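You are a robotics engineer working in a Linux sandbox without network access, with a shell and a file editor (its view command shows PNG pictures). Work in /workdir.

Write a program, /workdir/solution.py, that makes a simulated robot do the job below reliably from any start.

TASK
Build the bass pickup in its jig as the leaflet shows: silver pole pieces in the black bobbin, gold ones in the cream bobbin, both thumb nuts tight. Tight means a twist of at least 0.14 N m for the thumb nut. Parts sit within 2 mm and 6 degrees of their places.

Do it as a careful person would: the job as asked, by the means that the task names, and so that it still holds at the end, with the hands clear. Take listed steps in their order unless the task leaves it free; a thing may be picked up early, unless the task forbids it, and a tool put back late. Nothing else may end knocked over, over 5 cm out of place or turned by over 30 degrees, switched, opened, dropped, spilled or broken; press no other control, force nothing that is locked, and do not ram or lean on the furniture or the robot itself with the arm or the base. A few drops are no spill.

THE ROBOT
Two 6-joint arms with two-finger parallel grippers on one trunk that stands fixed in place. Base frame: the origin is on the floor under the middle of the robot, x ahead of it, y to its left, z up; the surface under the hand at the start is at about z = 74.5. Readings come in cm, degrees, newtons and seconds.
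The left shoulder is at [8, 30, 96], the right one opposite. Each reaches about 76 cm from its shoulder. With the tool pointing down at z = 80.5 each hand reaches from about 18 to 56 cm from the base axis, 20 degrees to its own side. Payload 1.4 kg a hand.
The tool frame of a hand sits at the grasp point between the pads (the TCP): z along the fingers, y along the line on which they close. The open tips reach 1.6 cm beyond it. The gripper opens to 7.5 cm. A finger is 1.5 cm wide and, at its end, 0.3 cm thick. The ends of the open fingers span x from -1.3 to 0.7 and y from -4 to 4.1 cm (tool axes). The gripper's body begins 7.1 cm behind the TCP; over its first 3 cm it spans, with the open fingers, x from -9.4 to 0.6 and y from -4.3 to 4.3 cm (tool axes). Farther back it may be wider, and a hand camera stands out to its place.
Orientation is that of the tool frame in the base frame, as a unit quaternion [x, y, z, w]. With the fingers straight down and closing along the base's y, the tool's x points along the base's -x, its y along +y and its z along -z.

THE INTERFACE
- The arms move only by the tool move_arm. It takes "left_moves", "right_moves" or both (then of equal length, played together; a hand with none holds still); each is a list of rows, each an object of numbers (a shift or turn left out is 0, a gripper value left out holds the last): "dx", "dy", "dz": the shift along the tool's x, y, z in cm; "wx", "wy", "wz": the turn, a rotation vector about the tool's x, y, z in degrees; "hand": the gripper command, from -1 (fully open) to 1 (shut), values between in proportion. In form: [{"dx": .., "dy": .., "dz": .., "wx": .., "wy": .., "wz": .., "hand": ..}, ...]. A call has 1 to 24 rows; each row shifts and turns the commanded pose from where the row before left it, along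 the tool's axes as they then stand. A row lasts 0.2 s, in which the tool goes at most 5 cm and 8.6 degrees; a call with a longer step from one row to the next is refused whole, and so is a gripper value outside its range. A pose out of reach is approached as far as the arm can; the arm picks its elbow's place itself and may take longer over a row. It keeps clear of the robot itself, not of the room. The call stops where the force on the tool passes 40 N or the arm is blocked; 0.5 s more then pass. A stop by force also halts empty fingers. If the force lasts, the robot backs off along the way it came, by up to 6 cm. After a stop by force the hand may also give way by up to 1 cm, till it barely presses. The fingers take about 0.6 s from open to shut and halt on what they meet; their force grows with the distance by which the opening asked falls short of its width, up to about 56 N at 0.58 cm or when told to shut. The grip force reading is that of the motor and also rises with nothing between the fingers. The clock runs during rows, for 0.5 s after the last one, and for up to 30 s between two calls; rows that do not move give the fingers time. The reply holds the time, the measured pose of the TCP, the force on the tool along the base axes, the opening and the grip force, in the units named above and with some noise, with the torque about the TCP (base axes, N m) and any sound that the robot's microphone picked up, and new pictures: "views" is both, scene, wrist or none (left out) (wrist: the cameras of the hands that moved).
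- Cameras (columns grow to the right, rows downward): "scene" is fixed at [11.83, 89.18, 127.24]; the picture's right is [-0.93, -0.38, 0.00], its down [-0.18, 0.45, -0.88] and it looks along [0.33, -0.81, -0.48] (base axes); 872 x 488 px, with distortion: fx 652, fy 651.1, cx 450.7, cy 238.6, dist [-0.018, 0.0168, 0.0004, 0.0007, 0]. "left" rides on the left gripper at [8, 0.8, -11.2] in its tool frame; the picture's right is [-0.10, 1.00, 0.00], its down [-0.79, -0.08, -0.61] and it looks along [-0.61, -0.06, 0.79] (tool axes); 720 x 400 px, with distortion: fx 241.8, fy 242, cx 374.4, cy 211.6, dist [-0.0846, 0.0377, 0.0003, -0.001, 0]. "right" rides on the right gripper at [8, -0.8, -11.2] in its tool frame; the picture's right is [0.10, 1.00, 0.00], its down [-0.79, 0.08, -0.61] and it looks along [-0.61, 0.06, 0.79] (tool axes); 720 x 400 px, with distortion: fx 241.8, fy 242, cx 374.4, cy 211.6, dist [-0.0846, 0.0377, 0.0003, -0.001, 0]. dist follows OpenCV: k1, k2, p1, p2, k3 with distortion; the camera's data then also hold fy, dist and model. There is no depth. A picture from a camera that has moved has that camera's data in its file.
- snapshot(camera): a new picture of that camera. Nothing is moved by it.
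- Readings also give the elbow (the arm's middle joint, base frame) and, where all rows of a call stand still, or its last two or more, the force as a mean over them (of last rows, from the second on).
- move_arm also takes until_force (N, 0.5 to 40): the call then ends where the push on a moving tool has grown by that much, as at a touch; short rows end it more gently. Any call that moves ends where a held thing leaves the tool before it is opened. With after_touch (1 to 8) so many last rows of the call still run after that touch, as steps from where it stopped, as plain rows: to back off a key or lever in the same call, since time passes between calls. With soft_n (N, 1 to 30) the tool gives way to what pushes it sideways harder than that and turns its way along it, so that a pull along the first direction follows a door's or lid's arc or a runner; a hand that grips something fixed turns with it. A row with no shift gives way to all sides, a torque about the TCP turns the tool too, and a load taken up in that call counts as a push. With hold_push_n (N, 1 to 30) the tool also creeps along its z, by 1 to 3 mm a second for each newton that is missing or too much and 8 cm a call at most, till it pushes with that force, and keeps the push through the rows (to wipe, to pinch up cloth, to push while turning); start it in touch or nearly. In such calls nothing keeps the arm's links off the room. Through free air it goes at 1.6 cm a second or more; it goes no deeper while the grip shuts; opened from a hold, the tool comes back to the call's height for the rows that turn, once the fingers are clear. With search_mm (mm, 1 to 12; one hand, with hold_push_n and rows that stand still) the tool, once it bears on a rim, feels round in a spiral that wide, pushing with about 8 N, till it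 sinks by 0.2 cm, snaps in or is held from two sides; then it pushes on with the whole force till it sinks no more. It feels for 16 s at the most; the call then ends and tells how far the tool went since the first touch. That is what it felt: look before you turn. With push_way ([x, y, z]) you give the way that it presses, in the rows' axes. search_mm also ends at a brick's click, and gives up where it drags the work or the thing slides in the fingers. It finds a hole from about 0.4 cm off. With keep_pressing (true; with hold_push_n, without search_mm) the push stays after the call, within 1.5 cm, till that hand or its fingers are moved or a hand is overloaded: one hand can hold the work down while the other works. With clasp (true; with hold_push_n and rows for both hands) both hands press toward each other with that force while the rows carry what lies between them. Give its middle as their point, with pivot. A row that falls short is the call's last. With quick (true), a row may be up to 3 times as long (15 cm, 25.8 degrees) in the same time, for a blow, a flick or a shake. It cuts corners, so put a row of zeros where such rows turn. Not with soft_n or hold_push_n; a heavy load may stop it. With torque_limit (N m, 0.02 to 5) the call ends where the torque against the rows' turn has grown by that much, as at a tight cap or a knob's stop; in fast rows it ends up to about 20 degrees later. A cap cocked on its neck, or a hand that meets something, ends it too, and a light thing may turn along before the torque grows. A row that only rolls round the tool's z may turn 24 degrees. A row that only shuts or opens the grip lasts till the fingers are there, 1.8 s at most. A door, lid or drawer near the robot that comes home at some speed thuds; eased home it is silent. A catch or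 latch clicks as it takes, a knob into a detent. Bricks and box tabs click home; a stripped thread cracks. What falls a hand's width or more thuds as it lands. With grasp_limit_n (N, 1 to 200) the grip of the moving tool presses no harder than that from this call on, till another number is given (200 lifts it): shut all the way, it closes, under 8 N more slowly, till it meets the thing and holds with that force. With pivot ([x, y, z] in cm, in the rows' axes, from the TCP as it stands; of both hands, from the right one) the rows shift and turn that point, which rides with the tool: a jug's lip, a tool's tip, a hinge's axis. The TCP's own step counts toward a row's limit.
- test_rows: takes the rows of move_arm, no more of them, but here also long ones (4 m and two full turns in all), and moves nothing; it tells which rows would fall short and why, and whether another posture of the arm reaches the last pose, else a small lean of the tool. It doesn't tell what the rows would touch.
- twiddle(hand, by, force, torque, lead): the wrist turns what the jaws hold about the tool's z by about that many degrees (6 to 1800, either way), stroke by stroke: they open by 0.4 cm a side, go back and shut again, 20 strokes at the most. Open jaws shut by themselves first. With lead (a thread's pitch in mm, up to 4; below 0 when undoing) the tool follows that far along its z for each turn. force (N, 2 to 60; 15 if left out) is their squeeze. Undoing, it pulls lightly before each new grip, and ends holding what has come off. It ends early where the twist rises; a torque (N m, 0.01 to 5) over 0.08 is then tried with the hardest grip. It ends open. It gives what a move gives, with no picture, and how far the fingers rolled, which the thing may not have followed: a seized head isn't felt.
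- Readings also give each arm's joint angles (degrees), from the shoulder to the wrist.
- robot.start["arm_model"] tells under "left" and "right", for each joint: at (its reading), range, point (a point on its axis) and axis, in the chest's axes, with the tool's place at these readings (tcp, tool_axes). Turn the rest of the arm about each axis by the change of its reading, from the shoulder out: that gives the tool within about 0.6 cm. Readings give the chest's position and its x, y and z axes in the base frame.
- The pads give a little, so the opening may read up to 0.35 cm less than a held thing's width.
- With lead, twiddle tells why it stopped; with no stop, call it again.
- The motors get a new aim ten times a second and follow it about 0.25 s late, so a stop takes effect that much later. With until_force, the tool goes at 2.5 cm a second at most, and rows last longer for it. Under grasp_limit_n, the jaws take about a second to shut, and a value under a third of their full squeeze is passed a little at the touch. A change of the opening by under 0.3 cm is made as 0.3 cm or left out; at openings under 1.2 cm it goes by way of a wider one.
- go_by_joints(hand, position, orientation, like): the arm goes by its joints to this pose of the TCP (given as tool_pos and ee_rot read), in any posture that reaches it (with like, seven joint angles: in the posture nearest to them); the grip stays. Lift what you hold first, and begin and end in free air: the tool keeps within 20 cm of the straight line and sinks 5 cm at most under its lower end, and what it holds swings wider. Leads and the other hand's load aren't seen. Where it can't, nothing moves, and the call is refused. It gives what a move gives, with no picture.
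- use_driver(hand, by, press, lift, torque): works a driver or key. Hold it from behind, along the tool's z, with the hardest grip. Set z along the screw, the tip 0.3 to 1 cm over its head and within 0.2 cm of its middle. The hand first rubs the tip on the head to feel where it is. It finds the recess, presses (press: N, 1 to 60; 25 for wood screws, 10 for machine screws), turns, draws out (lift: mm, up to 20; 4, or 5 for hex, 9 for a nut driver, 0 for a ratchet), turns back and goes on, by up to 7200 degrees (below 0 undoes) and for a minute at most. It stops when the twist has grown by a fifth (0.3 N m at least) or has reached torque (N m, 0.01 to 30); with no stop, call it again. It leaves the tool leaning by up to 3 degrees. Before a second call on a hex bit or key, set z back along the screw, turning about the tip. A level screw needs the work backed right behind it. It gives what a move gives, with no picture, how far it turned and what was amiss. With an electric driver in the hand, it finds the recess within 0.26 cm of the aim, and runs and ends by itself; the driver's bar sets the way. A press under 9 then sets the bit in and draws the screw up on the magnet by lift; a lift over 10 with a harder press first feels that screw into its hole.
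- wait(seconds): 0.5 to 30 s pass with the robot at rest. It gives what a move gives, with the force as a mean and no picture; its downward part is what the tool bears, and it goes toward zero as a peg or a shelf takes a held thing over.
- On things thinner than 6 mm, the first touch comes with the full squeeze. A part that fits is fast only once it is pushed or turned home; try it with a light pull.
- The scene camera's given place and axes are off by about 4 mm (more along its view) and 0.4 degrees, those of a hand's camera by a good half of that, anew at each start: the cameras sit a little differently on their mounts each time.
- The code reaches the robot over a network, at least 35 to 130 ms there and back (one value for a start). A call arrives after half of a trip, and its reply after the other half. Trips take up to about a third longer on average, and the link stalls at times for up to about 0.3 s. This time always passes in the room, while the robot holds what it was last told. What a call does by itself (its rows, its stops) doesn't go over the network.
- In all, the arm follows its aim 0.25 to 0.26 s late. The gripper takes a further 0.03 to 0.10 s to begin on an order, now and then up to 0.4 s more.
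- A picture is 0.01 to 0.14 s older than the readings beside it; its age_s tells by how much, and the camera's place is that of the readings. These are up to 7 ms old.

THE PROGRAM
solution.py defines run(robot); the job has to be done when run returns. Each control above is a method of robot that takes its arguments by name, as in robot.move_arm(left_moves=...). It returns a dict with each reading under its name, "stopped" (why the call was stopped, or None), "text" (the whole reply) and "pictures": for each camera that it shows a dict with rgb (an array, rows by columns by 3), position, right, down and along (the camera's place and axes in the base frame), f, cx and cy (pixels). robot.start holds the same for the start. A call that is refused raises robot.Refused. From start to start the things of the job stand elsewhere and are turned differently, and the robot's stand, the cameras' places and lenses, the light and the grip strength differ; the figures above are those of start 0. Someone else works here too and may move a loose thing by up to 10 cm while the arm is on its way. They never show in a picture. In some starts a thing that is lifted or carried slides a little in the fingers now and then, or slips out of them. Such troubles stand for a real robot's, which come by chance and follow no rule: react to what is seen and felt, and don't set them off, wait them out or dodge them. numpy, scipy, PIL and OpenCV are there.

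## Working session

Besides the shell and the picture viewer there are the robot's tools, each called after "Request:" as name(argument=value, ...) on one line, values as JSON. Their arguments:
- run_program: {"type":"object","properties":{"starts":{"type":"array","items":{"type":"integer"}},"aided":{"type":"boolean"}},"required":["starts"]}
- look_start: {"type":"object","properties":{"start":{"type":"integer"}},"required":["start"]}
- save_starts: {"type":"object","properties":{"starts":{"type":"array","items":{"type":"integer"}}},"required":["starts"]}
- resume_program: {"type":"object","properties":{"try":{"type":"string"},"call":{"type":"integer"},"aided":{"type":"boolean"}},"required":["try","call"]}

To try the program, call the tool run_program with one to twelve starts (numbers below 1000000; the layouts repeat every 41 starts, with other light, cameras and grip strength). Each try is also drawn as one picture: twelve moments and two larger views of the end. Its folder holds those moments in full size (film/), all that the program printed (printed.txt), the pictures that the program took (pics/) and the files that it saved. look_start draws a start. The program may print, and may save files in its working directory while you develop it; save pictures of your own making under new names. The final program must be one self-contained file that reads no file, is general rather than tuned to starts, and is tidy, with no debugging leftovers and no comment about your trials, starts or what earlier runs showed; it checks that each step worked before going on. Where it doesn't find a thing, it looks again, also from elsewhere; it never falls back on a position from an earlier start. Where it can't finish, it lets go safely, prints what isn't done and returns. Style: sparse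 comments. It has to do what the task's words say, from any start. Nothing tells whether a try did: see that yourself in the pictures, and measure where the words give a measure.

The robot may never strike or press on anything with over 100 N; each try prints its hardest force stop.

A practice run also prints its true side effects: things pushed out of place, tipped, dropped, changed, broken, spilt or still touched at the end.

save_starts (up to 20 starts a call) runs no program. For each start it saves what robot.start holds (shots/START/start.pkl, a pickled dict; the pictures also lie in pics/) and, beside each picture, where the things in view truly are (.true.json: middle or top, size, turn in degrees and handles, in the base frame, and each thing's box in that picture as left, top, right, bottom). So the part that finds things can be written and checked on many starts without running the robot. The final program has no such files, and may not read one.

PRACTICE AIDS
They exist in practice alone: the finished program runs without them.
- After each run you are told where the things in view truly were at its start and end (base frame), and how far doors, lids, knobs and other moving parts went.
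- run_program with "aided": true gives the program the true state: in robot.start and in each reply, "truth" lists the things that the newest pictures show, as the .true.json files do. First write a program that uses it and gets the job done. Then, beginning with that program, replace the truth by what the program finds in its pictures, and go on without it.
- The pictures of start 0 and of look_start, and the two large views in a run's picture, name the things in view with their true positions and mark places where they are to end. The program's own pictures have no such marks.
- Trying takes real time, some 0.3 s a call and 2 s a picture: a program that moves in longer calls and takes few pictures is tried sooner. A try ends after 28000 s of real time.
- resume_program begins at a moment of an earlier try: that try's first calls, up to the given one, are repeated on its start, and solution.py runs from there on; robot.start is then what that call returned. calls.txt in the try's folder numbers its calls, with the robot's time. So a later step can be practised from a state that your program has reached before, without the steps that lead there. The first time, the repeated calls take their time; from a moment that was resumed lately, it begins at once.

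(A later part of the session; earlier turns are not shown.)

```bash
cd /workdir; cat src/job.py
```

```text
from bench import *

NUT_HOME, PITCH, RUN_DOWN, FIRM, ATTEMPTS = 4.1, 0.07, 6.0 * 360, 0.16, 10
QUICK = None  # dev
# How far a part may stand above its seat, and the share of its outline that has to show there.
SEATED = {"bobbin": (0.1, 0.25), "pole": (0.2, 0.36), "cover": (0.18, 0.3), "nut": (0.2, 0.3)}
# The way of a bobbin's lowest corner from its seat, pressing beyond what stops it: x, y, z, pitch, roll.
DIP = [(-0.45, 0.55, 0.7, 3, 10), (-0.45, 0.55, -0.4, 3, 10), (-0.45, -0.8, -0.4, 3, 10), (-0.45, -0.6, -0.5, 0, 10),
       (0.7, -0.2, -0.6, 0, 10), (0.5, 0, -0.6, 0, 4), (0.1, 0, -0.2, 0, 4)]
DITHER = lattice(np.linspace(-0.24, 0.24, 25), np.linspace(-0.24, 0.24, 25), [0])
TURNING = Grasps(round_grasps(2.15, (0.5, 1.5), (1.2, 1.4), 9.0, range(-30, 51, 5)), SPINS)


def resampled(poses, step):
    """Poses along a turn, about step degrees apart."""
    gap = np.linalg.norm(twist(poses[1], poses[0])[:3])
    shares = np.linspace(0, len(poses) - 1, 1 + math.ceil(gap * (len(poses) - 1) / step))[:-1]
    return [shifted(poses[int(s)], s % 1 * twist(poses[int(s) + 1], poses[int(s)])) for s in shares] + [poses[-1]]


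class Job(Bench):
    """The steps of the leaflet."""

    turned, jig_known = 0.0, False

    def measure_jig(self):
        """The baseplate has some play in the jig, so its studs and bobbins are measured again after each firm push."""
        if self.jig_known:
            return
        views = self.views_of([T[:3, 3] * [1, 0.5, 1] for T in self.studs for _ in range(2)], 15, (-40, 40, 40, -40))
        for k, T in enumerate(self.studs):
            found, _, share = fit_part(STUD_POST, T, spread_in(np.eye(3), [0.1] * 3, (0.1, 0.1, 0.01)), views, 0.18, self.things(near=T))
            self.studs[k] = found if share > 0.25 else T
            note("stud", found[:3, 3], share, self.robot.plate())
        for part in self.parts:
            if part.fitted and part.shape is BOBBIN and not any(p.fitted for p in self.parts if p.shape is COVER):
                T = self.plate @ frame(None, (math.copysign(ROW, part.pose[0, 3]), 0, 0.65))
                part.pose = fit_part(BOBBIN, T, spread_in(np.eye(3), (0.1, 0.1, 0.3), (0.04, 0.04, 0.01)), views, 0.1, self.things(part, T))[0]
                note("bobbin", part.pose[:3, 3], twist(part.pose, T), truth(self, BOBBIN, part.pose))
        self.jig_known = True

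    @property
    def plate(self):
        a, b = (T[:3, 3] for T in self.studs)
        return frame(rot([0, 0, math.degrees(math.atan2(a[0] - b[0], b[1] - a[1]))]), (*(a + b)[:2] / 2, PLATE))

    def see_in_jig(self, part, seat, guesses):
        """Measures a part that has been let go in the jig, starting from guesses (pose, play of turns, play of shifts)."""
        (rise, least), views, others = SEATED[part.shape.name], [], self.things(part, seat)
        for sides in ((-40, 40), (70, 0, -70)):
            views += self.views_of([seat[:3, 3]] * 3, 16, sides)
            fits = [fit_part(part.shape, T, spread_in(np.eye(3), turn, shift), views, 2 * max(shift), others) for T, turn, shift in guesses]
            T, _, share = fits[np.argmax([fit[2] - 0.04 * (k > 0) for k, fit in enumerate(fits)])]
            note("  in jig", twist(T, seat), np.array([f[2] for f in fits]), truth(self, part.shape, T))
            if share > least and T[2, 3] < seat[2, 3] + rise:
                break
        if share < least:
            raise Trouble(f"the {part.shape.name} is not where it was put")
        part.pose, part.sharp = T, True
        self.map_room()
        if T[2, 3] > seat[2, 3] + rise:
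            raise Trouble(f"the {part.shape.name} is not down in its place")

    def guide(self, poses):
        """Leads the held part slowly through these poses, as far as what it meets lets it."""
        arm = self.holder
        corners = [arm.pose] + [T @ inv(self.in_hand) for T in poses]
        path = []
        for a, b in zip(corners, corners[1:]):
            d = twist(b, a)
            n = 1 + int(np.linalg.norm(d[3:]) / 0.15 + np.linalg.norm(d[:3]) / 2)
            path += [arm.joints_for(shifted(a, d * (k + 1) / n)) for k in range(n)]
        self.check(arm.follow(path, free=False))

    def fit_bobbin(self, part, x):
        """Dips one corner into the pocket, slides it against the end rail and then the far rail, and lets the rest drop in."""
        seat = self.plate @ frame(None, (x, 0, 0.65))
        corner = frame(None, (1.1, -4.4, -0.65))

        def dipped(x, y, z, pitch, roll):
            return seat @ corner @ frame(rot([pitch, roll, 0]), (x, y, z)) @ inv(corner)

        start = dipped(*DIP[0])
        self.fetch(part, start)
        way_up = inv(start) @ self.carry(start, 2.0)
        for height in (0.7, 0.0):
            self.see_held()
            self.check(self.holder.line(raised(start, height) @ way_up @ inv(self.in_hand), 0.5))
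        self.guide([dipped(*step) @ way_up for step in DIP[1:]])
        note("  stir", twist(self.holder.pose @ self.in_hand, seat @ way_up), truth(self, BOBBIN, seat))
        self.release(seat)
        guesses = [(seat, (0.2, 0.3, 0.4), (0.06, 0.06, 0.015)), (raised(seat, 0.35), (1, 3, 2), (0.3, 0.3, 0.15))]
        guesses += [(raised(seat, 0.2) @ frame(rot([0, s, 0])), (0.5, 1.5, 1), (0.25, 0.1, 0.04)) for s in (11, -11)]
        guesses += [(raised(seat, 0.17) @ frame(rot([s, 0, 0])), (0.2, 0.3, 0.4), (0.06, 0.2, 0.015)) for s in (2.3, -2.3)]
        self.see_in_jig(part, seat, guesses)

    def rest_on_rim(self, view, pose):
        """Corrects the part's place in the hand, given that it stands on the rim at the height of pose."""
        shape, T = self.held.shape, view.tool @ self.in_hand
        sight, rise, others = unit(T[:3, 3] - view.T[:3, 3]), pose[2, 3] - T[2, 3], self.things(near=T)
        starts = [frame(None, (*along * sight[:2], rise)) @ T for along in (np.clip(rise / min(sight[2], -0.1), -0.5, 0.5), 0)]
        fits = [fit_part(shape, start, spread_in(np.eye(3), [0.7] * 3, (0.15, 0.15, 0.03)), [view], 0.28, others) for start in starts]
        on_rim = max(fits, key=lambda fit: fit[2])[0]
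        note("  on rim", np.array([f[2] for f in fits]), twist(on_rim, T), "sight %.2f" % sight[2], truth(self, shape, on_rim))
        self.in_hand = inv(view.tool) @ on_rim

    def engage(self, pose, mouths, depth):
        """Lowers the held part from this pose, at which it just meets its mates at the mouths, till it is on or in them."""
        arm, shape, mouths, rim = self.holder, self.held.shape, np.array(mouths), mouths[0][2]

        def tips():
            return move(self.in_hand @ inv(pose), mouths)

        def sink(by):
            arm.sink(tips().mean(0), rim - by)
            self.check()
            return rim - move(arm.pose, tips().mean(0))[2]

        def comes_off():
            """Draws the part back up. A nut that has met its thread withstands this light pull."""
            low = rim - move(arm.pose, tips().mean(0))[2]
            if any(sink(-up) < low - 0.15 or shape is not NUT for up in (0.5, 0.8, 1.1)):
                return True
            sink(low)
            return False

        def touch_beside():
            """The camera cannot tell how far the part stands out of the fingers; a touch beside the mouth does."""
            self.see_held()
            arm.aim(tips(), mouths + (0.52 * np.copysign(away, (away[0], mouths[0, 1], 0)) if shape is NUT else 0.42 * away), 0.1)
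            if sink(0.6) > 0.4:
                sink(1.1)
            self.rest_on_rim(arm.look(), pose)

        self.see_held()
        self.check(arm.line(raised(pose, 0.55) @ inv(self.in_hand), 0.7))
        away = unit((pose - arm.pose @ arm.mount)[:3, 3] * [1, 1, 0])
        hope = np.exp(50 * (DITHER @ away) ** 2 - 100 * (DITHER ** 2).sum(1))
        for peck in range(12):
            if shape is not COVER and peck % 3 == 0:
                touch_beside()
                if not comes_off():
                    return
            if shape is COVER or peck % 3 == 0:
                self.see_held()
            else:
                arm.look()
            arm.aim(tips(), mouths + DITHER[hope.argmax()])
            caught = sink(0.5) > 0.12
            tried = (move(arm.pose, tips()) - mouths).mean(0)
            note("  tried", DITHER[hope.argmax()], tried)
            hope *= 1 - 0.85 * np.exp(-130 * ((DITHER - tried)[:, :2] ** 2).sum(1))
            if (caught or shape is NUT) and sink(depth + 0.15) < depth - 0.15:
                note("  wiggle", rim - move(arm.pose, tips().mean(0))[2])
                self.guide([frame(None, (x, y, -depth - 0.1)) @ pose for x, y in ((0.15, 0), (0, 0.15), (-0.15, 0), (0, -0.15), (0, 0))])
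            view = arm.look()
            T = view.tool @ self.in_hand
            spread = spread_in(np.eye(3), [0.7] * 3, (0.04, 0.04, 0.3))
            inside = fit_part(shape, frame(T[:3, :3], (*pose[:2, 3], T[2, 3])), spread, [view], 0.4, self.things(near=T))[0]
            felt, seen = pose[2, 3] - T[2, 3], pose[2, 3] - inside[2, 3]
            note("  peck felt %.2f seen %.2f" % (felt, seen), "T", twist(T, pose), truth(self, shape, pose), arm.q)
            beside = np.linalg.norm(T[:2, 3] - pose[:2, 3]) > 0.3 and felt > depth + 0.15
            if felt > 0.3 and seen > 0.3 and not beside:
                self.in_hand = inv(view.tool) @ inside
                return
            if shape is COVER and felt < 0.3:
                self.rest_on_rim(view, pose)
            if not comes_off():
                return
        raise Trouble(f"the {shape.name} will not go on")

    def fit_pole(self, part, x, y):
        bobbin = next(p for p in self.parts if p.shape is BOBBIN and p.pose[0, 3] * x > 0)
        mouth = move(bobbin.pose, (0, y, 0.65))
        goal = frame(None, mouth + (0, 0, 0.3))
        self.fetch(part, goal)
        pose = raised(self.carry(goal, 2.3), 0.8)
        self.engage(pose, [mouth], 0.7)
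        seat = raised(pose, -1.3)
        self.release(seat)
        self.see_in_jig(part, seat, [(raised(seat, z), [0.5 + z] * 3, (0.1, 0.1, 0.03 + z / 10)) for z in (0.0, 0.7, 1.3)])

    def fit_cover(self, part):
        seat = raised(self.plate, 1.0)
        goal = raised(seat, 0.8)
        self.fetch(part, goal)
        pose = raised(self.carry(goal, 2.3), 0.5)
        self.engage(pose, [T[:3, 3] + (0, 0, 0.65) for T in self.studs], 0.55)
        self.release(seat)
        self.see_in_jig(part, seat, [(seat, [0.3] * 3, (0.06, 0.06, 0.03)), (raised(seat, 0.7), [4] * 3, (0.2, 0.2, 0.4))])

    def on_stud(self, part, goal):
        if np.linalg.norm(part.pose[:2, 3] - goal[:2, 3]) > 0.6:
            return False
        try:
            self.see_in_jig(part, raised(goal, 0.1), [(raised(goal, -z), [1.0] * 3, (0.06, 0.06, 0.15)) for z in (0.0, 0.3)])
        except Trouble:
            return False
        return True

    def fit_nut(self, part, number):
        stud = self.studs[number]
        goal = raised(stud, 1.55)
        if not self.on_stud(part, goal):
            self.turned = 0.0
            self.fetch(part, goal)
            self.engage(raised(self.carry(goal, 2.0), 0.6), [stud[:3, 3] + (0, 0, 0.65)], 0.6)
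            self.release(goal)
            if not self.on_stud(part, goal):
                raise Trouble("the nut has come off its stud")
        self.tighten(part)

    def strokes(self, part):
        """For each hand that can turn the nut, the tool's poses along its best stroke; the better hand comes first."""
        self.map_room(part)
        found = []
        for arm in self.arms.values():
            cost, T = all_costs(arm, self.room, TURNING, frame(None, (*part.pose[:2, 3], NUT_HOME)), 0.9)
            best = (-np.inf,)
            for steps in range(2, 13):
                runs = np.array([np.roll(cost, -k, 0) for k in range(steps + 1)])
                worth = math.log(steps) - 0.25 * runs.max(0) - 0.25 * runs.mean(0) - 0.3 * TURNING.costs
                first, k = np.unravel_index(worth.argmax(), worth.shape)
                if worth[first, k] > best[0]:
                    best = (worth[first, k], arm, [T[(first + n) % len(SPINS), k] for n in range(steps, -1, -1)])
            found += [best] * (len(best) > 1)
        self.map_room()
        return [way[1:] for way in sorted(found, key=lambda way: -way[0])]

    def turn(self, arm, stroke, height, force, idle=None):
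        """One stroke at the nut and back; gives the angle and the twists felt. With the idle twist, it feels its way and ends once the nut holds."""
        start = raised(stroke[0], height)
        for _ in range(2):
            if np.linalg.norm(twist(start, arm.pose)[3:]) > 0.17:
                arm.line(start)
        start, poses, twists = arm.pose, resampled(stroke, 8.0), []
        arm.grip(0, force)
        stopped = None if 1.8 < arm.width < 2.4 else "the fingers missed the nut"
        done = 1
        for end in [len(poses)] if idle is None else range(2, len(poses) + 1):
            if stopped or idle is not None and sum(t > idle + 0.1 for t in twists) > 4:
                break
            stopped, done = arm.follow([arm.joints_for(raised(T, height - 0.2)) for T in poses[done:end]], free=False), end
            twists.append(arm.reply[arm.hand + "_wrist_torque"][2])
        angle = -twist(arm.pose, start)[2]
        note("  stroke %.0f" % angle, force, twists, arm.width, twist(start, raised(stroke[0], height))[3:], self.robot.nut(start))
        arm.grip(3.1)
        if stopped:
            self.withdraw(arm)
            raise Trouble(stopped)
        arm.follow([arm.joints_for(raised(poses[k], height + 0.1 * (k > 0))) for k in range(done - 2, -1, -1)])
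        return angle, twists

    def tighten(self, part):
        """Runs the nut down, then goes on with a hard grip till several strokes have met a twist well above what is asked."""
        for arm, stroke in self.strokes(part):
            self.use(arm.hand)
            self.exit = np.eye(4)
            self.travel(arm, raised(stroke[0], 3.0), opening=3.1)
            arm.look()
            arm.follow([arm.joints_for(raised(T, 3.0)) for T in stroke[1:3]])
            idle, firm, slack = [arm.reply[arm.hand + "_wrist_torque"][2]], 0, 0
            for count in range(200):
                height, feeling = max(0.4 - PITCH * self.turned / 360, 0), self.turned > RUN_DOWN
                if count == 0:
                    arm.follow([arm.joints_for(raised(stroke[0], height + h)) for h in (2.6, 2.1, 1.1, 0)])
                if count % 5 == 0 or count == 1:
                    self.refit(part, [arm.look()], 0.3)
                if count == QUICK: return self.withdraw(arm)  # dev
                angle, twists = self.turn(arm, stroke, height, *(48 + 4 * slack, np.median(idle)) if feeling else [33])
                self.turned += angle
                part.pose[2, 3] = NUT_HOME + height
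                if not feeling:
                    idle += twists
                elif np.mean(sorted(twists)[-2:]) > np.median(idle) + FIRM:
                    firm += 1
                else:
                    slack += 1
                if firm > 3 or slack > 8:
                    break
            self.withdraw(arm)
            home = frame(None, (*part.pose[:2, 3], NUT_HOME))
            self.see_in_jig(part, home, [(home, [0.5] * 3, (0.06, 0.06, 0.15))])
            if firm > 3:
                self.turned = 0.0
                return
        raise Trouble("the nut does not feel tight")

    def choose(self, shape):
        """The next part of this shape to try: pale for a shade of 1, dark for -1, any for 0."""
        loose, shade = [p for p in self.parts if p.shape is shape and not p.fitted], self.shade
        for _ in range(3):
            known = [p for p in loose if p.pose is not None]
            doubt = -0.3 if len(known) == len(loose) else 0.0
            right = [p for p in known if p.paleness * shade >= 0] or [p for p in known if p.paleness * shade > doubt]
            if right:
                return min(right, key=lambda p: (p.pose[2, 3] < PLATE, p.failures, -p.paleness * shade))
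            if len(known) == len(loose):
                max(known, key=lambda p: p.paleness * shade).pose = None
            self.take_stock(self.survey())
        raise Trouble(f"no {shape.name} is to be found")

    def attempt(self, shape, shade, fit, *place):
        self.shade = shade
        for _ in range(ATTEMPTS):
            part = None
            try:
                if self.held:
                    self.set_down()
                self.measure_jig()
                part = self.choose(shape)
                fit(part, *place)
                part.fitted, self.jig_known = True, shape is POLE and sum(p.fitted for p in self.parts if p.shape is POLE) not in (3, 7)
                return True
            except (Trouble, ValueError, self.robot.Refused) as trouble:
                print("Trying again:", trouble)
                self.jig_known = False
                if part:
                    part.failures += 1
        return False

    def steps_left(self):
        steps = [("cream bobbin", BOBBIN, 1, self.fit_bobbin, ROW), ("black bobbin", BOBBIN, -1, self.fit_bobbin, -ROW)]
        for name, shade, x in (("gold", -1, ROW), ("silver", 1, -ROW)):
            steps += [(f"{name} pole {k + 1}", POLE, shade, self.fit_pole, x, y) for k, y in enumerate(HOLE_ROW)]
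        steps += [("cover", COVER, 0, self.fit_cover)] + [(f"thumb nut {k + 1}", NUT, 0, self.fit_nut, k) for k in (0, 1)]
        return steps[sum(p.fitted for p in self.parts):]

    def clear_hands(self):
        for _ in range(3):
            try:
                if self.held:
                    self.set_down()
                for hand in sorted(self.busy):
                    self.park(self.arms[hand])
                return
            except (Trouble, ValueError, self.robot.Refused) as trouble:
                print("On the way out:", trouble)

    def build(self):
        self.take_stock(self.survey())
        for _, *step in self.steps_left():
            if not self.attempt(*step):
                break
        self.clear_hands()
        return [name for name, *_ in self.steps_left()]


def locate_board(robot):
    """Seeks the board with the fixed camera, and then with all cameras while the hands rise and draw aside."""
    board = find_board(View(robot.start["pictures"]["scene"]))
    for _ in range(3):
        if board is None:
            robot.move_arm(left_moves=[{"dy": 2.5, "dz": -1.0}] * 2, right_moves=[{"dy": -2.5, "dz": -1.0}] * 2)
            boards = (find_board(View(robot.snapshot(camera=name)["pictures"][name])) for name in ("scene", *HANDS))
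            board = next((found for found in boards if found is not None), None)
    return board


def run(robot):
    board = locate_board(robot)
    undone = ["the board with the jig was not found"] if board is None else Job(robot, board).build()
    print("Not done: " + ", ".join(undone) if undone else "The pickup is built and both thumb nuts are tight.")
```

```bash
cd /workdir; cat src/bench.py
```

```text
from rig import *

STOCK = ((COVER, 1), (BOBBIN, 2), (NUT, 2), (POLE, 8))


def truth(bench, shape, T): return bench.robot.error(shape, T)  # dev
class Part:
    """A part's pose is None while it is lost, and sharp once it has been measured from near by."""

    def __init__(self, shape):
        self.shape, self.pose, self.paleness = shape, None, 0.0
        self.sharp, self.fitted, self.failures, self.rests = False, False, 0, []


def backed(T, distance):
    """The pose drawn back upward in the plane of its fingers."""
    return frame(None, distance * unit([0, 0, 1] - T[2, 1] * T[:3, 1])) @ T


def between_pads(T):
    """Where closing fingers bring a round part that was at T (tool axes)."""
    slant, pad = T[1, 2] * (abs(T[1, 2]) < 0.85), frame(None, (0, 0, 1.05))
    T = pad @ frame(rot(np.degrees(np.arcsin(slant)) * unit(np.cross([0, 1, 0], T[:3, 2])))) @ inv(pad) @ T
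    return frame(T[:3, :3], T[:3, 3] * [1, 0, 1])


def distinct(marks, order, gap, count):
    """The first so many in this order whose marks lie apart."""
    chosen = []
    while len(order) and len(chosen) < count:
        chosen.append(order[0])
        order = order[np.linalg.norm(marks[order] - marks[order[0]], axis=1) > gap]
    return np.array(chosen)


def spread_in(R, turn, shift):
    """A covariance of turns and shifts that are given along the axes R."""
    both = np.kron(np.eye(2), R)
    return both @ np.diag(np.r_[turn, shift]) ** 2 @ both.T


class Bench(Rig):
    """Finding, taking and setting down the parts."""

    def __init__(self, robot, board):
        super().__init__(robot, board)
        self.parts = [Part(shape) for shape, count in STOCK for _ in range(count)]
        self.studs = [frame(None, (0, y, PLATE + 0.65)) for y in (-STUD, STUD)]
        self.held, self.holder, self.in_hand, self.held_width = None, None, None, 0.0
        self.exit, self.alike, self.shade = np.eye(4), None, 0
        self.misses, self.pushed, self.chance = [], [], np.random.default_rng(0)

    def things(self, but=None, near=None):
        found = [(p.shape, p.pose) for p in self.parts if p is not but and p is not self.held and p.pose is not None] + [RAILS_AT]
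        return [(shape, T) for shape, T in found if near is None or np.linalg.norm(T[:3, 3] - near[:3, 3]) < shape.radius + 7]

    def map_room(self, but=None):
        self.room.update(self.things(but) + [(STUD_POST, T) for T in self.studs])

    def take_stock(self, views, wanted=None):
        """Looks in the views for the wanted part, or for all that are lost."""
        evidence = Evidence(views, self.board)
        for thing in self.things():
            evidence.explain(*thing)
        for shape, _ in STOCK:
            lost = [p for p in self.parts if p.shape is shape and p.pose is None and wanted in (None, p)]
            for part, T in zip(lost, evidence.find(shape, len(lost), self.things(), self.misses) if lost else []):
                part.pose, part.sharp = T, wanted is part or shape is POLE and abs(T[2, 2]) > 0.9
                part.paleness = paleness(shape, T, views) if shape in (POLE, BOBBIN) else 0.0
                note("found", shape.name, T[:3, 3], T[:3, 2], "%.2f" % part.paleness, truth(self, shape, T))
        self.map_room()

    def views_of(self, targets, distance, turns):
        """Pictures of the targets from these sides, by the hand that sees them better."""
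        views = []
        for target, turn in zip(targets, turns):
            options = {hand: self.viewpoint(hand, target, distance, turn) for hand in HANDS}
            hand = min(HANDS, key=lambda h: options[h][0] + 1.5 * (h not in self.busy))
            if options[hand][0] < np.inf:
                views.append(self.view_from(self.use(hand), options[hand][1]))
        return views

    def look_for(self, part, trail=()):
        """Seeks a part at the place where it was last and along its trail, and then farther round it."""
        place, views = np.r_[part.pose[:2, 3], 0.5], []
        if support(*place[:2]) > 1 and self.refit(part, self.views_of([part.pose[:3, 3]] * 2, 16, (-30, 30))):
            part.sharp = True
            return
        for targets, turns in (([place, place, *trail], (-35, 35, 35, -35)), (place + lattice((7, -7), (7, -7), [0]), (0, 0, 0, 0))):
            views += self.views_of(targets, 20, np.add(turns, self.chance.normal() * 10 * min(part.failures, 2)))
            part.pose = None
            self.take_stock(views, part)
            if part.pose is not None:
                part.sharp = np.linalg.norm(part.pose[:2, 3] - place[:2]) < 6
                return
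        raise Trouble(f"a {part.shape.name} is lost")

    def refit(self, part, views, reach=0.6):
        """Measures a part anew where it rests. Tells whether it is there."""
        spread = spread_in(np.eye(3), (0.5, 0.5, 4), (reach / 2, reach / 2, 0.02))
        others = self.things(part, part.pose)
        T, _, share = max((fit_part(part.shape, part.pose, spread, views, r, others) for r in (0.1, reach)), key=lambda fit: fit[2])
        note("  refit", part.shape.name, "share %.2f" % share, twist(T, part.pose), [v.agree for v in views], truth(self, part.shape, T))
        if share > 0.22:
            part.pose = T
        return share > (0.22 if reach < 0.5 else 0.27)

    def spots(self, part, toward, count=5):
        """Free, flat places where a part can be set down."""
        self.map_room(part)
        size = part.shape.radius
        P = move(inv(self.board), lattice(np.arange(28, 54, 2.0), np.arange(-46, 47, 2.0), [FELT_HEIGHT]))
        ring = np.concatenate([circle(np.zeros(3), r, 16)[:, 0] for r in np.linspace(0.1, 1, 5)])
        ground, around = support(P[:, 0], P[:, 1]), P[:, None] + ring * (size + 0.6)
        flat = np.ptp(support(around[..., 0], around[..., 1]), axis=1) < 0.01
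        T = np.array([frame(None, (*p[:2], z)) for p, z in zip(P, ground)])
        free = flat & (ground < 0.1) & (self.room.gaps(T, ring * (size + 1.2), [1])[0] > -1.0)
        roomy = sum(np.maximum(self.room.gaps(T, ring * (size + more), [2])[0], -2) for more in (1, 3, 6))
        cost = np.linalg.norm(P - toward, axis=1) / 20 + np.abs(move(self.board, P)[:, 0] - 42) / 8 - roomy / 2 - ground
        chosen = []
        for k in np.flatnonzero(free)[np.argsort(cost[free])]:
            if len(chosen) < count and all(np.linalg.norm(T[k, :3, 3] - other[:3, 3]) > 12 for other in chosen):
                chosen.append(T[k])
        return chosen

    def rests(self, part, toward, ways):
        """Poses in which the part may be set down on its way."""
        return [spot @ raised(way, -move(way, part.shape.points)[:, 2].min()) for spot in self.spots(part, toward) for way in ways]

    def hardness(self, grasps, at):
        """What the easiest grasp of a part at this pose costs, with the arm, the tool's pose and the grasp's number."""
        options = []
        for arm in self.arms.values():
            cost, T = reach_costs(arm, self.room, grasps, at)
            k = np.argmin(cost + grasps.costs)
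            options.append((min(cost[k] + grasps.costs[k], HOPELESS), arm, T[k], k))
        return min(options, key=lambda option: option[0])

    def pushes(self, shape, at):
        """The pushes that the arms can give a part at this pose: their costs, the new poses, and each one's arm, path and kind."""
        found = []
        # A corner in a hole presses the part down, and felt then holds it fast.
        for in_hole in (False, True)[:1 + int(support(*at[:2, 3]) < 0)]:
            frames, poses, risks = slides(self.room, shape, at, in_hole)
            fingers, efforts = PUSHERS[in_hole]
            for arm, line in ((arm, line) for arm in self.arms.values() for line in np.flatnonzero(np.isfinite(risks).any(1))):
                T = frames[line] @ fingers[:, None]
                on = T[:, 0, :2, 2] @ unit(at[:2, 3] - arm.shoulder) > 0.65 * np.linalg.norm(T[:, 0, :2, 2], axis=1)
                if on.any():
                    T, cost = T[on], np.maximum.accumulate(arm.strain(T[on][:, ::2]), 1) + efforts[on, None]
                    on = cost < np.inf
                    cost[on] += self.room.crowding(T[:, ::2][on], 0.0, 0.0)
                    cost = risks[line] + 0.3 * np.maximum.accumulate(cost, 1).repeat(2, 1)[:, 1:]
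                    kind = np.r_[frames[line, 0, :2, 0], in_hole]
                    found += [(cost[:, k].min(), poses[line, k], (arm, raised(T[cost[:, k].argmin(), :k + 1], -0.45 * in_hole), poses[line, k], kind))
                              for k in np.flatnonzero(cost.min(0) < np.inf)]
        return found

    def remoteness(self, T):
        """A rough measure of how hard flat parts are to bring within reach: best is near, pointing at a shoulder and not behind the board."""
        out = T[..., None, :2, 3] - [arm.shoulder for arm in self.arms.values()]
        far = (np.linalg.norm(out, axis=-1) + 3 * np.abs(unit(out) @ T[..., :2, :1])[..., 0]).min(-1)
        x, y = T[..., 0, 3], T[..., 1, 3]
        return 0.7 * (far.clip(60, None) + (x > 10) * (support(x, y) < 0) * np.maximum(36 - np.abs(y), 0))

    def plan_push(self, part):
        """Looks some pushes ahead for a way to where a flat part is easier to take. Gives the first push."""
        grasps, beam, seen, plans = GRASPS[part.shape.name], [(0.0, part.pose, None)], [], []
        failed = [kind for place, kind in self.pushed if np.linalg.norm(place - part.pose[:3, 3]) < 1.5]
        for depth in range(10):
            seen += [at for _, at, _ in beam]
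            options = [(cost + 1 + more + 4 * sum(first is None and np.linalg.norm(push[3] - kind) < 0.6 for kind in failed), end, first or push)
                       for cost, at, first in beam for more, end, push in self.pushes(part.shape, at)]
            ends = np.array([end for _, end, _ in options] + seen)
            marks = np.c_[ends[:, :2, 3], 3 * np.linalg.matrix_power(ends[:, :2, :2], 2)[:, 0]]
            costs = np.array([cost for cost, _, _ in options] + [-np.inf] * len(seen)) + self.remoteness(ends)
            chosen = np.array([k for k in distinct(marks, np.argsort(costs), 1.0, 150) if k < len(options)])
            if not len(chosen):
                break
            hard = np.array([self.hardness(grasps, ends[k])[0] for k in chosen])
            plans += [(h >= HOPELESS, costs[k] + h, options[k][2]) for k, h in zip(chosen, hard)]
            beam = [options[k] for k in distinct(marks, chosen[np.argsort(costs[chosen] + hard)], 2.5, 6)]
            note("   beam", len(options), "%.1f %.1f" % ((costs[chosen] + hard).min(), hard.min()), *[np.r_[T[:2, 3], (rotvec(T[:3, :3])[2] + 90) % 180 - 90].round() for _, T, _ in beam])
            if hard.min() < (3 if depth < 2 else HOPELESS):
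                break
        return min(plans, key=lambda plan: plan[:2])[2] if plans else None

    def push(self, part, arm, path, end, kind):
        self.pushed.append((part.pose[:3, 3], kind))
        self.use(arm.hand)
        self.map_room()
        self.travel(arm, raised(path[0], 2.4), opening=0.0)
        for height in (1.3, 0.9, 0.0):
            arm.look()
            arm.line(raised(path[0], height), 0.7, free=height > 0)
        note("  push from", twist(arm.pose, path[0]), arm.q, truth(self, part.shape, part.pose))
        arm.follow([arm.joints_for(shifted(a, twist(b, a) * k / 3)) for a, b in zip(path, path[1:]) for k in (1, 2, 3)], free=False)
        note("  push to", twist(arm.pose, path[-1]), arm.q, truth(self, part.shape, end))
        start, part.pose, part.sharp = part.pose, end, False
        arm.line(frame(None, 0.5 * unit((path[0] - path[-1])[:3, 3]) + (0, 0, 2.5)) @ arm.pose, 0.7)
        self.map_room()
        way = (start - end)[:3, 3] * [1, 1, 0]
        self.look_for(part, [np.r_[end[:2, 3], 0.5] + share * way for share in (0.5, 1.0) if np.linalg.norm(way) > 8])

    def ease(self, part):
        """Moves a part that cannot be taken well to a better place. Tells whether it could."""
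        self.map_room(part)
        if part.shape.name in ROUGH_GRASPS:
            cost, arm, T, k = self.hardness(ROUGH_GRASPS[part.shape.name], part.pose)
            note("rough", part.shape.name, part.pose[:3, 3], arm.hand, "%.1f" % cost, arm.joints_for(T))
            if cost < HOPELESS:
                self.pick(part, arm, T, ROUGH_GRASPS[part.shape.name], k)
                self.set_down()
            return cost < HOPELESS
        push = self.plan_push(part) if abs(part.pose[2, 2]) > 0.5 and part.pose[2, 3] < PLATE else None
        note("push", part.shape.name, part.pose[:3, 3], "yaw %.0f" % ((rotvec(part.pose[:3, :3])[2] + 90) % 180 - 90), *(push and (push[0].hand, push[2][:3, 3], "%.0f" % ((rotvec(push[2][:3, :3])[2] + 90) % 180 - 90), push[1][0][2, :3], push[1][0][:2, 3], (push[1][-1] - push[1][0])[:2, 3], push[3][2]) or ()))
        if push:
            self.push(part, *push)
        return push is not None

    def route(self, part, goal):
        """The first leg of a part's best way to its goal: the grasp's cost, the arm, its pose, the grasps, the one to use, and where to go."""
        shape, grasps = part.shape, GRASPS[part.shape.name]
        halfway, on_side = (part.pose[:3, 3] + goal[:3, 3]) / 2, shape is BOBBIN and abs(part.pose[2, 2]) < 0.5
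        self.map_room(part)

        def costs(at, **options):
            return np.array([reach_costs(arm, self.room, grasps, at, **options)[0] for arm in self.arms.values()])

        if on_side:
            part.pose = max(part.pose @ grasps.alike, key=lambda T: T[2, 0] + 0.1 * unit(T[:3, 3]) @ T[:3, 2])
            grasps = FACE_GRASPS
        start = costs(part.pose) + grasps.costs + [[0.3 * (hand not in self.busy)] for hand in HANDS]
        start += self.chance.random(start.shape) * min(part.failures, 3)
        if on_side:
            # Let go at this slant, it falls flat.
            targets = self.rests(part, halfway, SPINS[::3] @ frame(rot([0, -45, 0])))
            total = start + [costs(at) for at in targets]
        else:
            end = costs(goal, steep=28 if shape in (POLE, NUT) else 3) + np.where(grasps.exits.any(1) | (shape is not BOBBIN), 0, np.inf)
            # A nut that is poised on its knurl may tip unseen as it is gripped, so it is better laid down first.
            targets, total = [goal], (start + end)[None] + 6 * (shape is NUT and part.pose[2, 2] < 0.11)
        if not on_side and total.min() > REGRASP + 1:
            ways = {NUT: [np.eye(4), *SPINS[::3] @ frame(NUT_LYING)], POLE: [np.eye(4), *SPINS[:18:3] @ frame(LYING)]}.get(shape, SPINS[:18:3])
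            rests = self.rests(part, halfway, ways)
            there = np.array([costs(at) for at in rests])
            stay = np.array([REGRASP * (1 + 2 * sum(np.allclose(at, old) for old in part.rests)) for at in rests])
            last = (there + end + grasps.costs).min((1, 2)) + stay
            more = np.array([((c + there + grasps.costs).min((1, 2)) + last).min() for c in there]) + stay
            targets, total = targets + rests, np.r_[total, start + there + np.minimum(last, more)[:, None, None]]
        leg, hand, k = np.unravel_index(total.argmin(), total.shape)
        arm = self.arms[HANDS[hand]]
        note("route", shape.name, part.pose[:3, 3], arm.hand, "cost %.1f direct %.1f start %.1f" % (total.min(), total[0].min(), start[hand, k]), "to", targets[leg][:3, 3], targets[leg][:3, 2], "G", rotvec(DOWN @ grasps.poses[k][:3, :3]).round(), grasps.poses[k][:3, 3])
        cost = start[hand, k] if np.isfinite(total.min()) else np.inf
        return cost, arm, reach_costs(arm, self.room, grasps, part.pose)[1][k], grasps, k, targets[leg]

    def pick(self, part, arm, T, grasps, number):
        self.use(arm.hand)
        self.map_room(part)
        grasp, self.alike = inv(part.pose) @ T, grasps.alike
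        width, self.exit = grasps.widths[number], frame(None, grasps.exits[number])
        in_holes = grasps.exits[number].any()
        spare = 0.65 if in_holes else next((s for s in (1.8, 1.4, 1.0) if self.room.gaps(T, finger_points(width + s), [1])[0] > 0), 0.8)
        self.map_room()
        self.travel(arm, backed(T @ self.exit, 2.0 if in_holes else part.shape.size[2] / 2 + 2.5), opening=width + spare)
        stops, views = [grasp @ self.exit] * int(in_holes) + [grasp], []
        for k in range(8):
            views.append(arm.look())
            if not self.refit(part, views[-1:], 0.3 if k else 0.6):
                self.give_up(part, arm, "is not where it was")
            off = twist(part.pose @ stops[0], arm.pose)
            note("  off", off, arm.q)
            if np.linalg.norm(off[3:5]) < 0.17 + 0.03 * k and abs(off[5]) < 0.11 + 0.03 * k + 0.2 * (len(stops) - 1):
                stops.pop(0)
                if not stops:
                    break
            if k == 7 or arm.line(part.pose @ stops[0], 1.0):
                self.give_up(part, arm, "cannot be reached")
        if part.shape is POLE:
            before, part.paleness = part.paleness, (part.paleness + 2 * paleness(part.shape, part.pose, views)) / 3
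            note("  paleness %.2f -> %.2f" % (before, part.paleness))
            self.check_colour(part, before, arm)
        if in_holes:
            arm.sink(FINGER_CORNER, move(arm.pose, FINGER_CORNER)[2] - 0.25)
        arm.grip(0, GRIP[part.shape.name])
        note("  closed", arm.width, width)
        if not width - 0.45 < arm.width < width + 0.3:
            self.misses.append(part.pose[:3, 3])
            arm.grip(width + spare)
            self.give_up(part, arm, "was missed by the fingers")
        view = arm.look()
        if part.shape in (POLE, NUT):
            part.pose = view.tool @ between_pads(inv(view.tool) @ part.pose)
        self.refit(part, [view], 0.3)
        self.held, self.holder, self.in_hand, self.held_width = part, arm, inv(view.tool) @ part.pose, arm.width
        note("  in hand", self.in_hand[:3, 3], self.in_hand[:3, 2])
        self.map_room()
        self.check(arm.line(backed(arm.pose, 2.5), 1.0))

    def give_up(self, part, arm, why):
        part.sharp = False
        if arm:
            self.withdraw(arm)
        raise Trouble(f"the {part.shape.name} {why}")

    def check_colour(self, part, before, arm=None):
        if part.paleness * self.shade < 0 <= before * self.shade:
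            if arm:
                self.withdraw(arm)
            raise Trouble(f"the {part.shape.name} is of the other colour")

    def check(self, stopped=None):
        """Makes sure that the part is still in the hand."""
        if self.holder.width < self.held_width - 0.4 or stopped:
            raise Trouble(stopped or "the part slipped out")

    def see_held(self):
        """Measures where the part sits in the fingers; how far it is from the camera cannot be seen."""
        arm, shape = self.holder, self.held.shape
        view = arm.look()
        T = view.tool @ self.in_hand
        sight, others = unit(T[:3, 3] - view.T[:3, 3]), self.things(near=T)
        spread = spread_in(view.tool[:3, :3], (0.7, 1.0 if shape in (POLE, NUT) else 3.0, 0.7), (0, 0, 0))
        spread[3:, 3:] = 0.12 ** 2 * (np.eye(3) - 0.97 * np.outer(sight, sight))
        fits = [fit_part(shape, T, spread, [view], 0.3, others)]
        fits += [fit_part(shape, T, spread, [view], 0.1, others), fit_part(shape, T, 6 * spread, [view], 0.65, others)]
        T = fits[np.argmax([fit[2] - handicap for fit, handicap in zip(fits, (0, 0.03, 0.12))])][0]
        note("  held", shape.name, "shares", np.array([f[2] for f in fits]), twist(inv(view.tool) @ T, self.in_hand), view.agree, truth(self, shape, T))
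        self.in_hand = inv(view.tool) @ T

    def carry(self, target, height):
        """Brings the held part to this height over its target. Gives the pose that it is to take there."""
        arm, shape = self.holder, self.held.shape
        grasps = Grasps([(inv(self.in_hand), self.held_width, 0.0, None)], self.alike)
        cost, T = reach_costs(arm, self.room, grasps, target, spare=0.4, least=-0.25)
        note("carry cost", cost)
        if not np.isfinite(cost[0]):
            raise Trouble(f"the {shape.name} sits badly in the hand")
        self.travel(arm, raised(T[0], height), move(self.in_hand, shape.points))
        self.check()
        return T[0] @ self.in_hand

    def lower(self, pose):
        """Moves the held part onto this pose and lets go."""
        arm = self.holder
        for height in (0.6, -0.1):
            self.see_held()
            goal = raised(pose, height) @ inv(self.in_hand)
            self.check(arm.line(goal, 0.5, free=height > 0))
            note("  lower", twist(arm.pose, goal))
        self.release(pose)

    def release(self, pose):
        arm, part = self.holder, self.held
        arm.grip(self.held_width + 0.7)
        part.pose, part.sharp, self.held = pose, False, None
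        self.withdraw(arm)
        self.map_room()

    def withdraw(self, arm):
        out = arm.pose @ self.exit
        arm.follow([arm.joints_for(backed(out, height)) for height in (0, 0.6, 1.2, 1.9, 2.6)])

    def set_down(self):
        """Frees the hand: a part that is still held is put on a free spot just as it sits in the fingers."""
        arm, part = self.holder, self.held
        arm.grip(0, GRIP[part.shape.name])
        if arm.width > self.held_width - 0.4:
            arm.line(raised(arm.pose, 2.0))
            load = move(self.in_hand, part.shape.points)
            now = frame((arm.pose @ self.in_hand)[:3, :3]) @ inv(self.in_hand)
            low = min(move(now, load)[:, 2].min(), move(now, finger_points(arm.width))[:, 2].min() - 0.1)
            poses = np.array([raised(spot, -low) @ turn @ now for spot in self.spots(part, arm.pose[:3, 3]) for turn in SPINS])
            goal = poses[np.argmin(arm.strain(poses) + arm.strain(raised(poses, 3.0)) + self.room.crowding(raised(poses, 0.3), arm.width, 0.7))]
            self.travel(arm, raised(goal, 1.5), load)
            arm.look()
            arm.line(goal, 0.5, free=False)
        self.release(arm.pose @ self.in_hand)

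    def fetch(self, part, goal):
        """Ends with the part in a hand that can put it at its goal."""
        before = part.paleness
        for _ in range(10):
            for _ in range(2):
                if not part.sharp:
                    self.look_for(part)
            self.check_colour(part, before)
            cost, *grasp, target = self.route(part, goal)
            if cost > (4.5 if part.failures % 3 == 2 else 9) and self.ease(part):
                continue
            if np.isinf(cost):
                self.give_up(part, None, "is out of the hands' reach")
            self.pick(part, *grasp)
            if target is goal:
                return
            part.rests.append(target)
            self.lower(self.carry(target, 1.5))
        raise Trouble(f"the {part.shape.name} cannot be taken the right way")


REGRASP, HOPELESS = 2.0, 14.0
GRIP = {"pole": 25, "nut": 25, "bobbin": 28, "cover": 28}
```

```bash
cd /workdir; ./st 063_start112 "thumb nut 2" "." 200 | head -120; ls runs/063_start112 | head -40
```

```text
>>> thumb nut 2
stud [-0.03 -6.14 2.94] 0.0 [(array([-0.1, -0.1, 2.8]), -91.0)]
stud [0.02 6.11 2.95] 0.6705838206632133 [(array([-0.1, -0.1, 2.8]), -91.0)]
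found nut [-10.61 -34.89 0.14] [-0.86 -0.5 -0.] 0.00 TRUE[-0.39 -0.01 0.06] t90 y-60 #742
route nut [-10.61 -34.89 0.14] right cost 2.7 direct inf start 0.0 to [-9.35 -7.01 0.97] [-0.49 0.85 0.18] G [0. 105. 0.] [1.01 0. 1.23]
 refit nut share 0.50 [-0.01 0.02 0.04 -0.03 0.07 -0.] [214] TRUE[-0.36 -0.07 0.06] t90 y-60 #744
 off [-0.09 -0.29 -0.34 0.04 0.03 -4.09] [18.91 46.83 83.9 65.88 -1.79 10.5]
 refit nut share 0.39 [-0.05 0.08 -0.79 0.02 0.09 -0.] [133] TRUE[-0.38 -0.17 0.06] t90 y-60 #746
 off [-0.12 -0.01 -0.84 0.12 0.09 -0.13] [19.13 51.06 86.16 59.29 -1.79 10.1]
 closed 2.11 2.15
 refit nut share 0.47 [-0. 0.01 0.57 -0.03 0.03 0.] [139] TRUE[-0.35 -0.11 0.06] t90 y16 #748
 in hand [-1.66 0.04 0.64] [0.97 -0.01 0.26]
carry cost [0.09]
 held nut shares [0.47 0.47 0.49] [-0.03 0.43 0.11 -0.02 -0.03 -0.01] 249 TRUE[-0.19 -0.03 0.01] t80 y-13 #751
 lower [-0.17 -0.05 -0.01 -0.02 -0.13 -0.21]
 held nut shares [0.44 0.44 0.44] [0.01 0.15 -0.02 0.01 -0. 0.] 235 TRUE[-0.17 -0.03 -0.01] t80 y-14 #753
 lower [-0.4 0.07 0.12 -0.08 -0.11 0.02]
found nut [-9.43 -7.17 0.94] [-0.49 0.85 0.17] 0.00 TRUE[-0.17 -0.03 0.06] t80 y-20 #760
route nut [-9.43 -7.17 0.94] left cost 0.9 direct 0.9 start 0.5 to [0.02 6.11 4.5] [0. -0. 1.] G [0. 50. 0.] [0.8 0. 1.37]
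 refit nut share 0.52 [0.02 0.01 -0.47 -0.01 -0.06 -0.] [227] TRUE[-0.16 0.03 0.06] t80 y-20 #766
 off [0.08 0.02 -1.17 -0.27 -0.39 -4.04] [-30.21 22.41 119.62 9.21 -12.8 -25.8]
 refit nut share 0.58 [-0.03 -0.02 0.86 0.02 -0.04 -0.] [146] TRUE[-0.18 0.08 0.06] t80 y-20 #768
 off [-0.24 -0.15 1.11 0.01 0. -0.09] [-31.02 28.69 121.58 1.39 -13.01 -26.4]
 closed 2.06 2.15
 refit nut share 0.54 [-0.02 -0.01 0.13 -0.03 -0.06 0.] [151] TRUE[-0.22 0.05 0.06] t80 y-25 #770
 in hand [-0.53 -0.06 1.56] [0.77 -0. -0.64]
carry cost [0.42]
!! stopped stopped in row 4 (left hand): the held thing left the tool; the commanded pose is now the measured one 772
Trying again: stopped in row 4 (left hand): the held thing left the tool; the commanded pose is now the measured one
stud [-0.03 -6.14 2.94] 0.0 [(array([-0.1, -0.1, 2.8]), -91.0)]
stud [0.03 6.12 2.95] 0.63629889050517 [(array([-0.1, -0.1, 2.8]), -91.0)]
found nut [-11.68 -3.56 1.5] [-0. -0. -1.] 0.00 TRUE[-0.12 -0.04 -0.] t180 y40 #788
route nut [-11.68 -3.56 1.5] left cost inf direct inf start 1.4 to [0.03 6.12 4.5] [0. -0. 1.] G [0. 175. 0.] [0.09 0. -0.35]
rough nut [-11.68 -3.56 1.5] left 14.0 [-44.29 96.59 30.11 87. 28.82 116.]
Trying again: the nut is out of the hands' reach
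stud [-0.03 -6.14 2.94] 0.0 [(array([-0.1, -0.1, 2.8]), -91.0)]
stud [0.03 6.11 2.95] 0.6645522660450718 [(array([-0.1, -0.1, 2.8]), -91.0)]
found nut [-11.68 -3.56 1.5] [0. -0. -1.] 0.00 TRUE[-0.12 -0.04 -0.] t180 y40 #800
route nut [-11.68 -3.56 1.5] left cost inf direct inf start 1.5 to [0.03 6.11 4.5] [0. -0. 1.] G [0. 175. 0.] [0.09 0. -0.35]
rough nut [-11.68 -3.56 1.5] left 14.0 [-37.86 79.62 152.25 -87. 15.02 1.35]
Trying again: the nut is out of the hands' reach
stud [-0.03 -6.14 2.94] 0.0 [(array([-0.1, -0.1, 2.8]), -91.0)]
stud [0.03 6.11 2.95] 0.687182473955662 [(array([-0.1, -0.1, 2.8]), -91.0)]
found nut [-11.68 -3.55 1.5] [0. 0. -1.] 0.00 TRUE[-0.12 -0.05 -0.] t180 y40 #812
route nut [-11.68 -3.55 1.5] left cost inf direct inf start 3.3 to [0.03 6.11 4.5] [0. -0. 1.] G [0. 175. 0.] [0.09 0. -0.35]
rough nut [-11.68 -3.55 1.5] left 14.0 [-39.38 79.26 152.09 -87. 18.4 1.27]
Trying again: the nut is out of the hands' reach
stud [-0.03 -6.14 2.94] 0.0 [(array([-0.1, -0.1, 2.8]), -91.0)]
stud [0.03 6.11 2.95] 0.6440042163844838 [(array([-0.1, -0.1, 2.8]), -91.0)]
found nut [-11.68 -3.55 1.51] [-0. 0. -1.] 0.00 TRUE[-0.12 -0.05 -0.01] t180 y40 #824
route nut [-11.68 -3.55 1.51] left cost inf direct inf start 2.1 to [0.03 6.11 4.5] [0. -0. 1.] G [0. 175. 0.] [0.09 0. -0.35]
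rough nut [-11.68 -3.55 1.51] left 14.0 [-58.04 68.59 140.8 -87. 73.13 3.29]
Trying again: the nut is out of the hands' reach
stud [-0.03 -6.14 2.94] 0.0 [(array([-0.1, -0.1, 2.8]), -91.0)]
stud [0.03 6.11 2.95] 0.6369976238841412 [(array([-0.1, -0.1, 2.8]), -91.0)]
found nut [-11.69 -3.55 1.5] [-0. 0. -1.] 0.00 TRUE[-0.11 -0.05 -0.] t180 y40 #836
route nut [-11.69 -3.55 1.5] left cost inf direct inf start 2.5 to [0.03 6.11 4.5] [0. -0. 1.] G [0. 175. 0.] [0.09 0. -0.35]
rough nut [-11.69 -3.55 1.5] left 14.0 [-4.5 76.68 85.67 87. -81. 116.]
Trying again: the nut is out of the hands' reach
calls.txt
film
film.png
log.txt
pics
printed.txt
s00.state
s01.state
s02.state
s03.state
s04.state
s05.state
s06.state
s07.state
s08.state
s09.state
s10.state
s11.state
s12.state
solution.py
v0000.view
v0001.view
v0005.view
v0007.view
v0009.view
v0011.view
v0013.view
v0015.view
v0017.view
v0019.view
v0021.view
v0023.view
v0025.view
v0027.view
v0029.view
v0033.view
v0035.view
v0037.view
v0039.view
v0041.view
```

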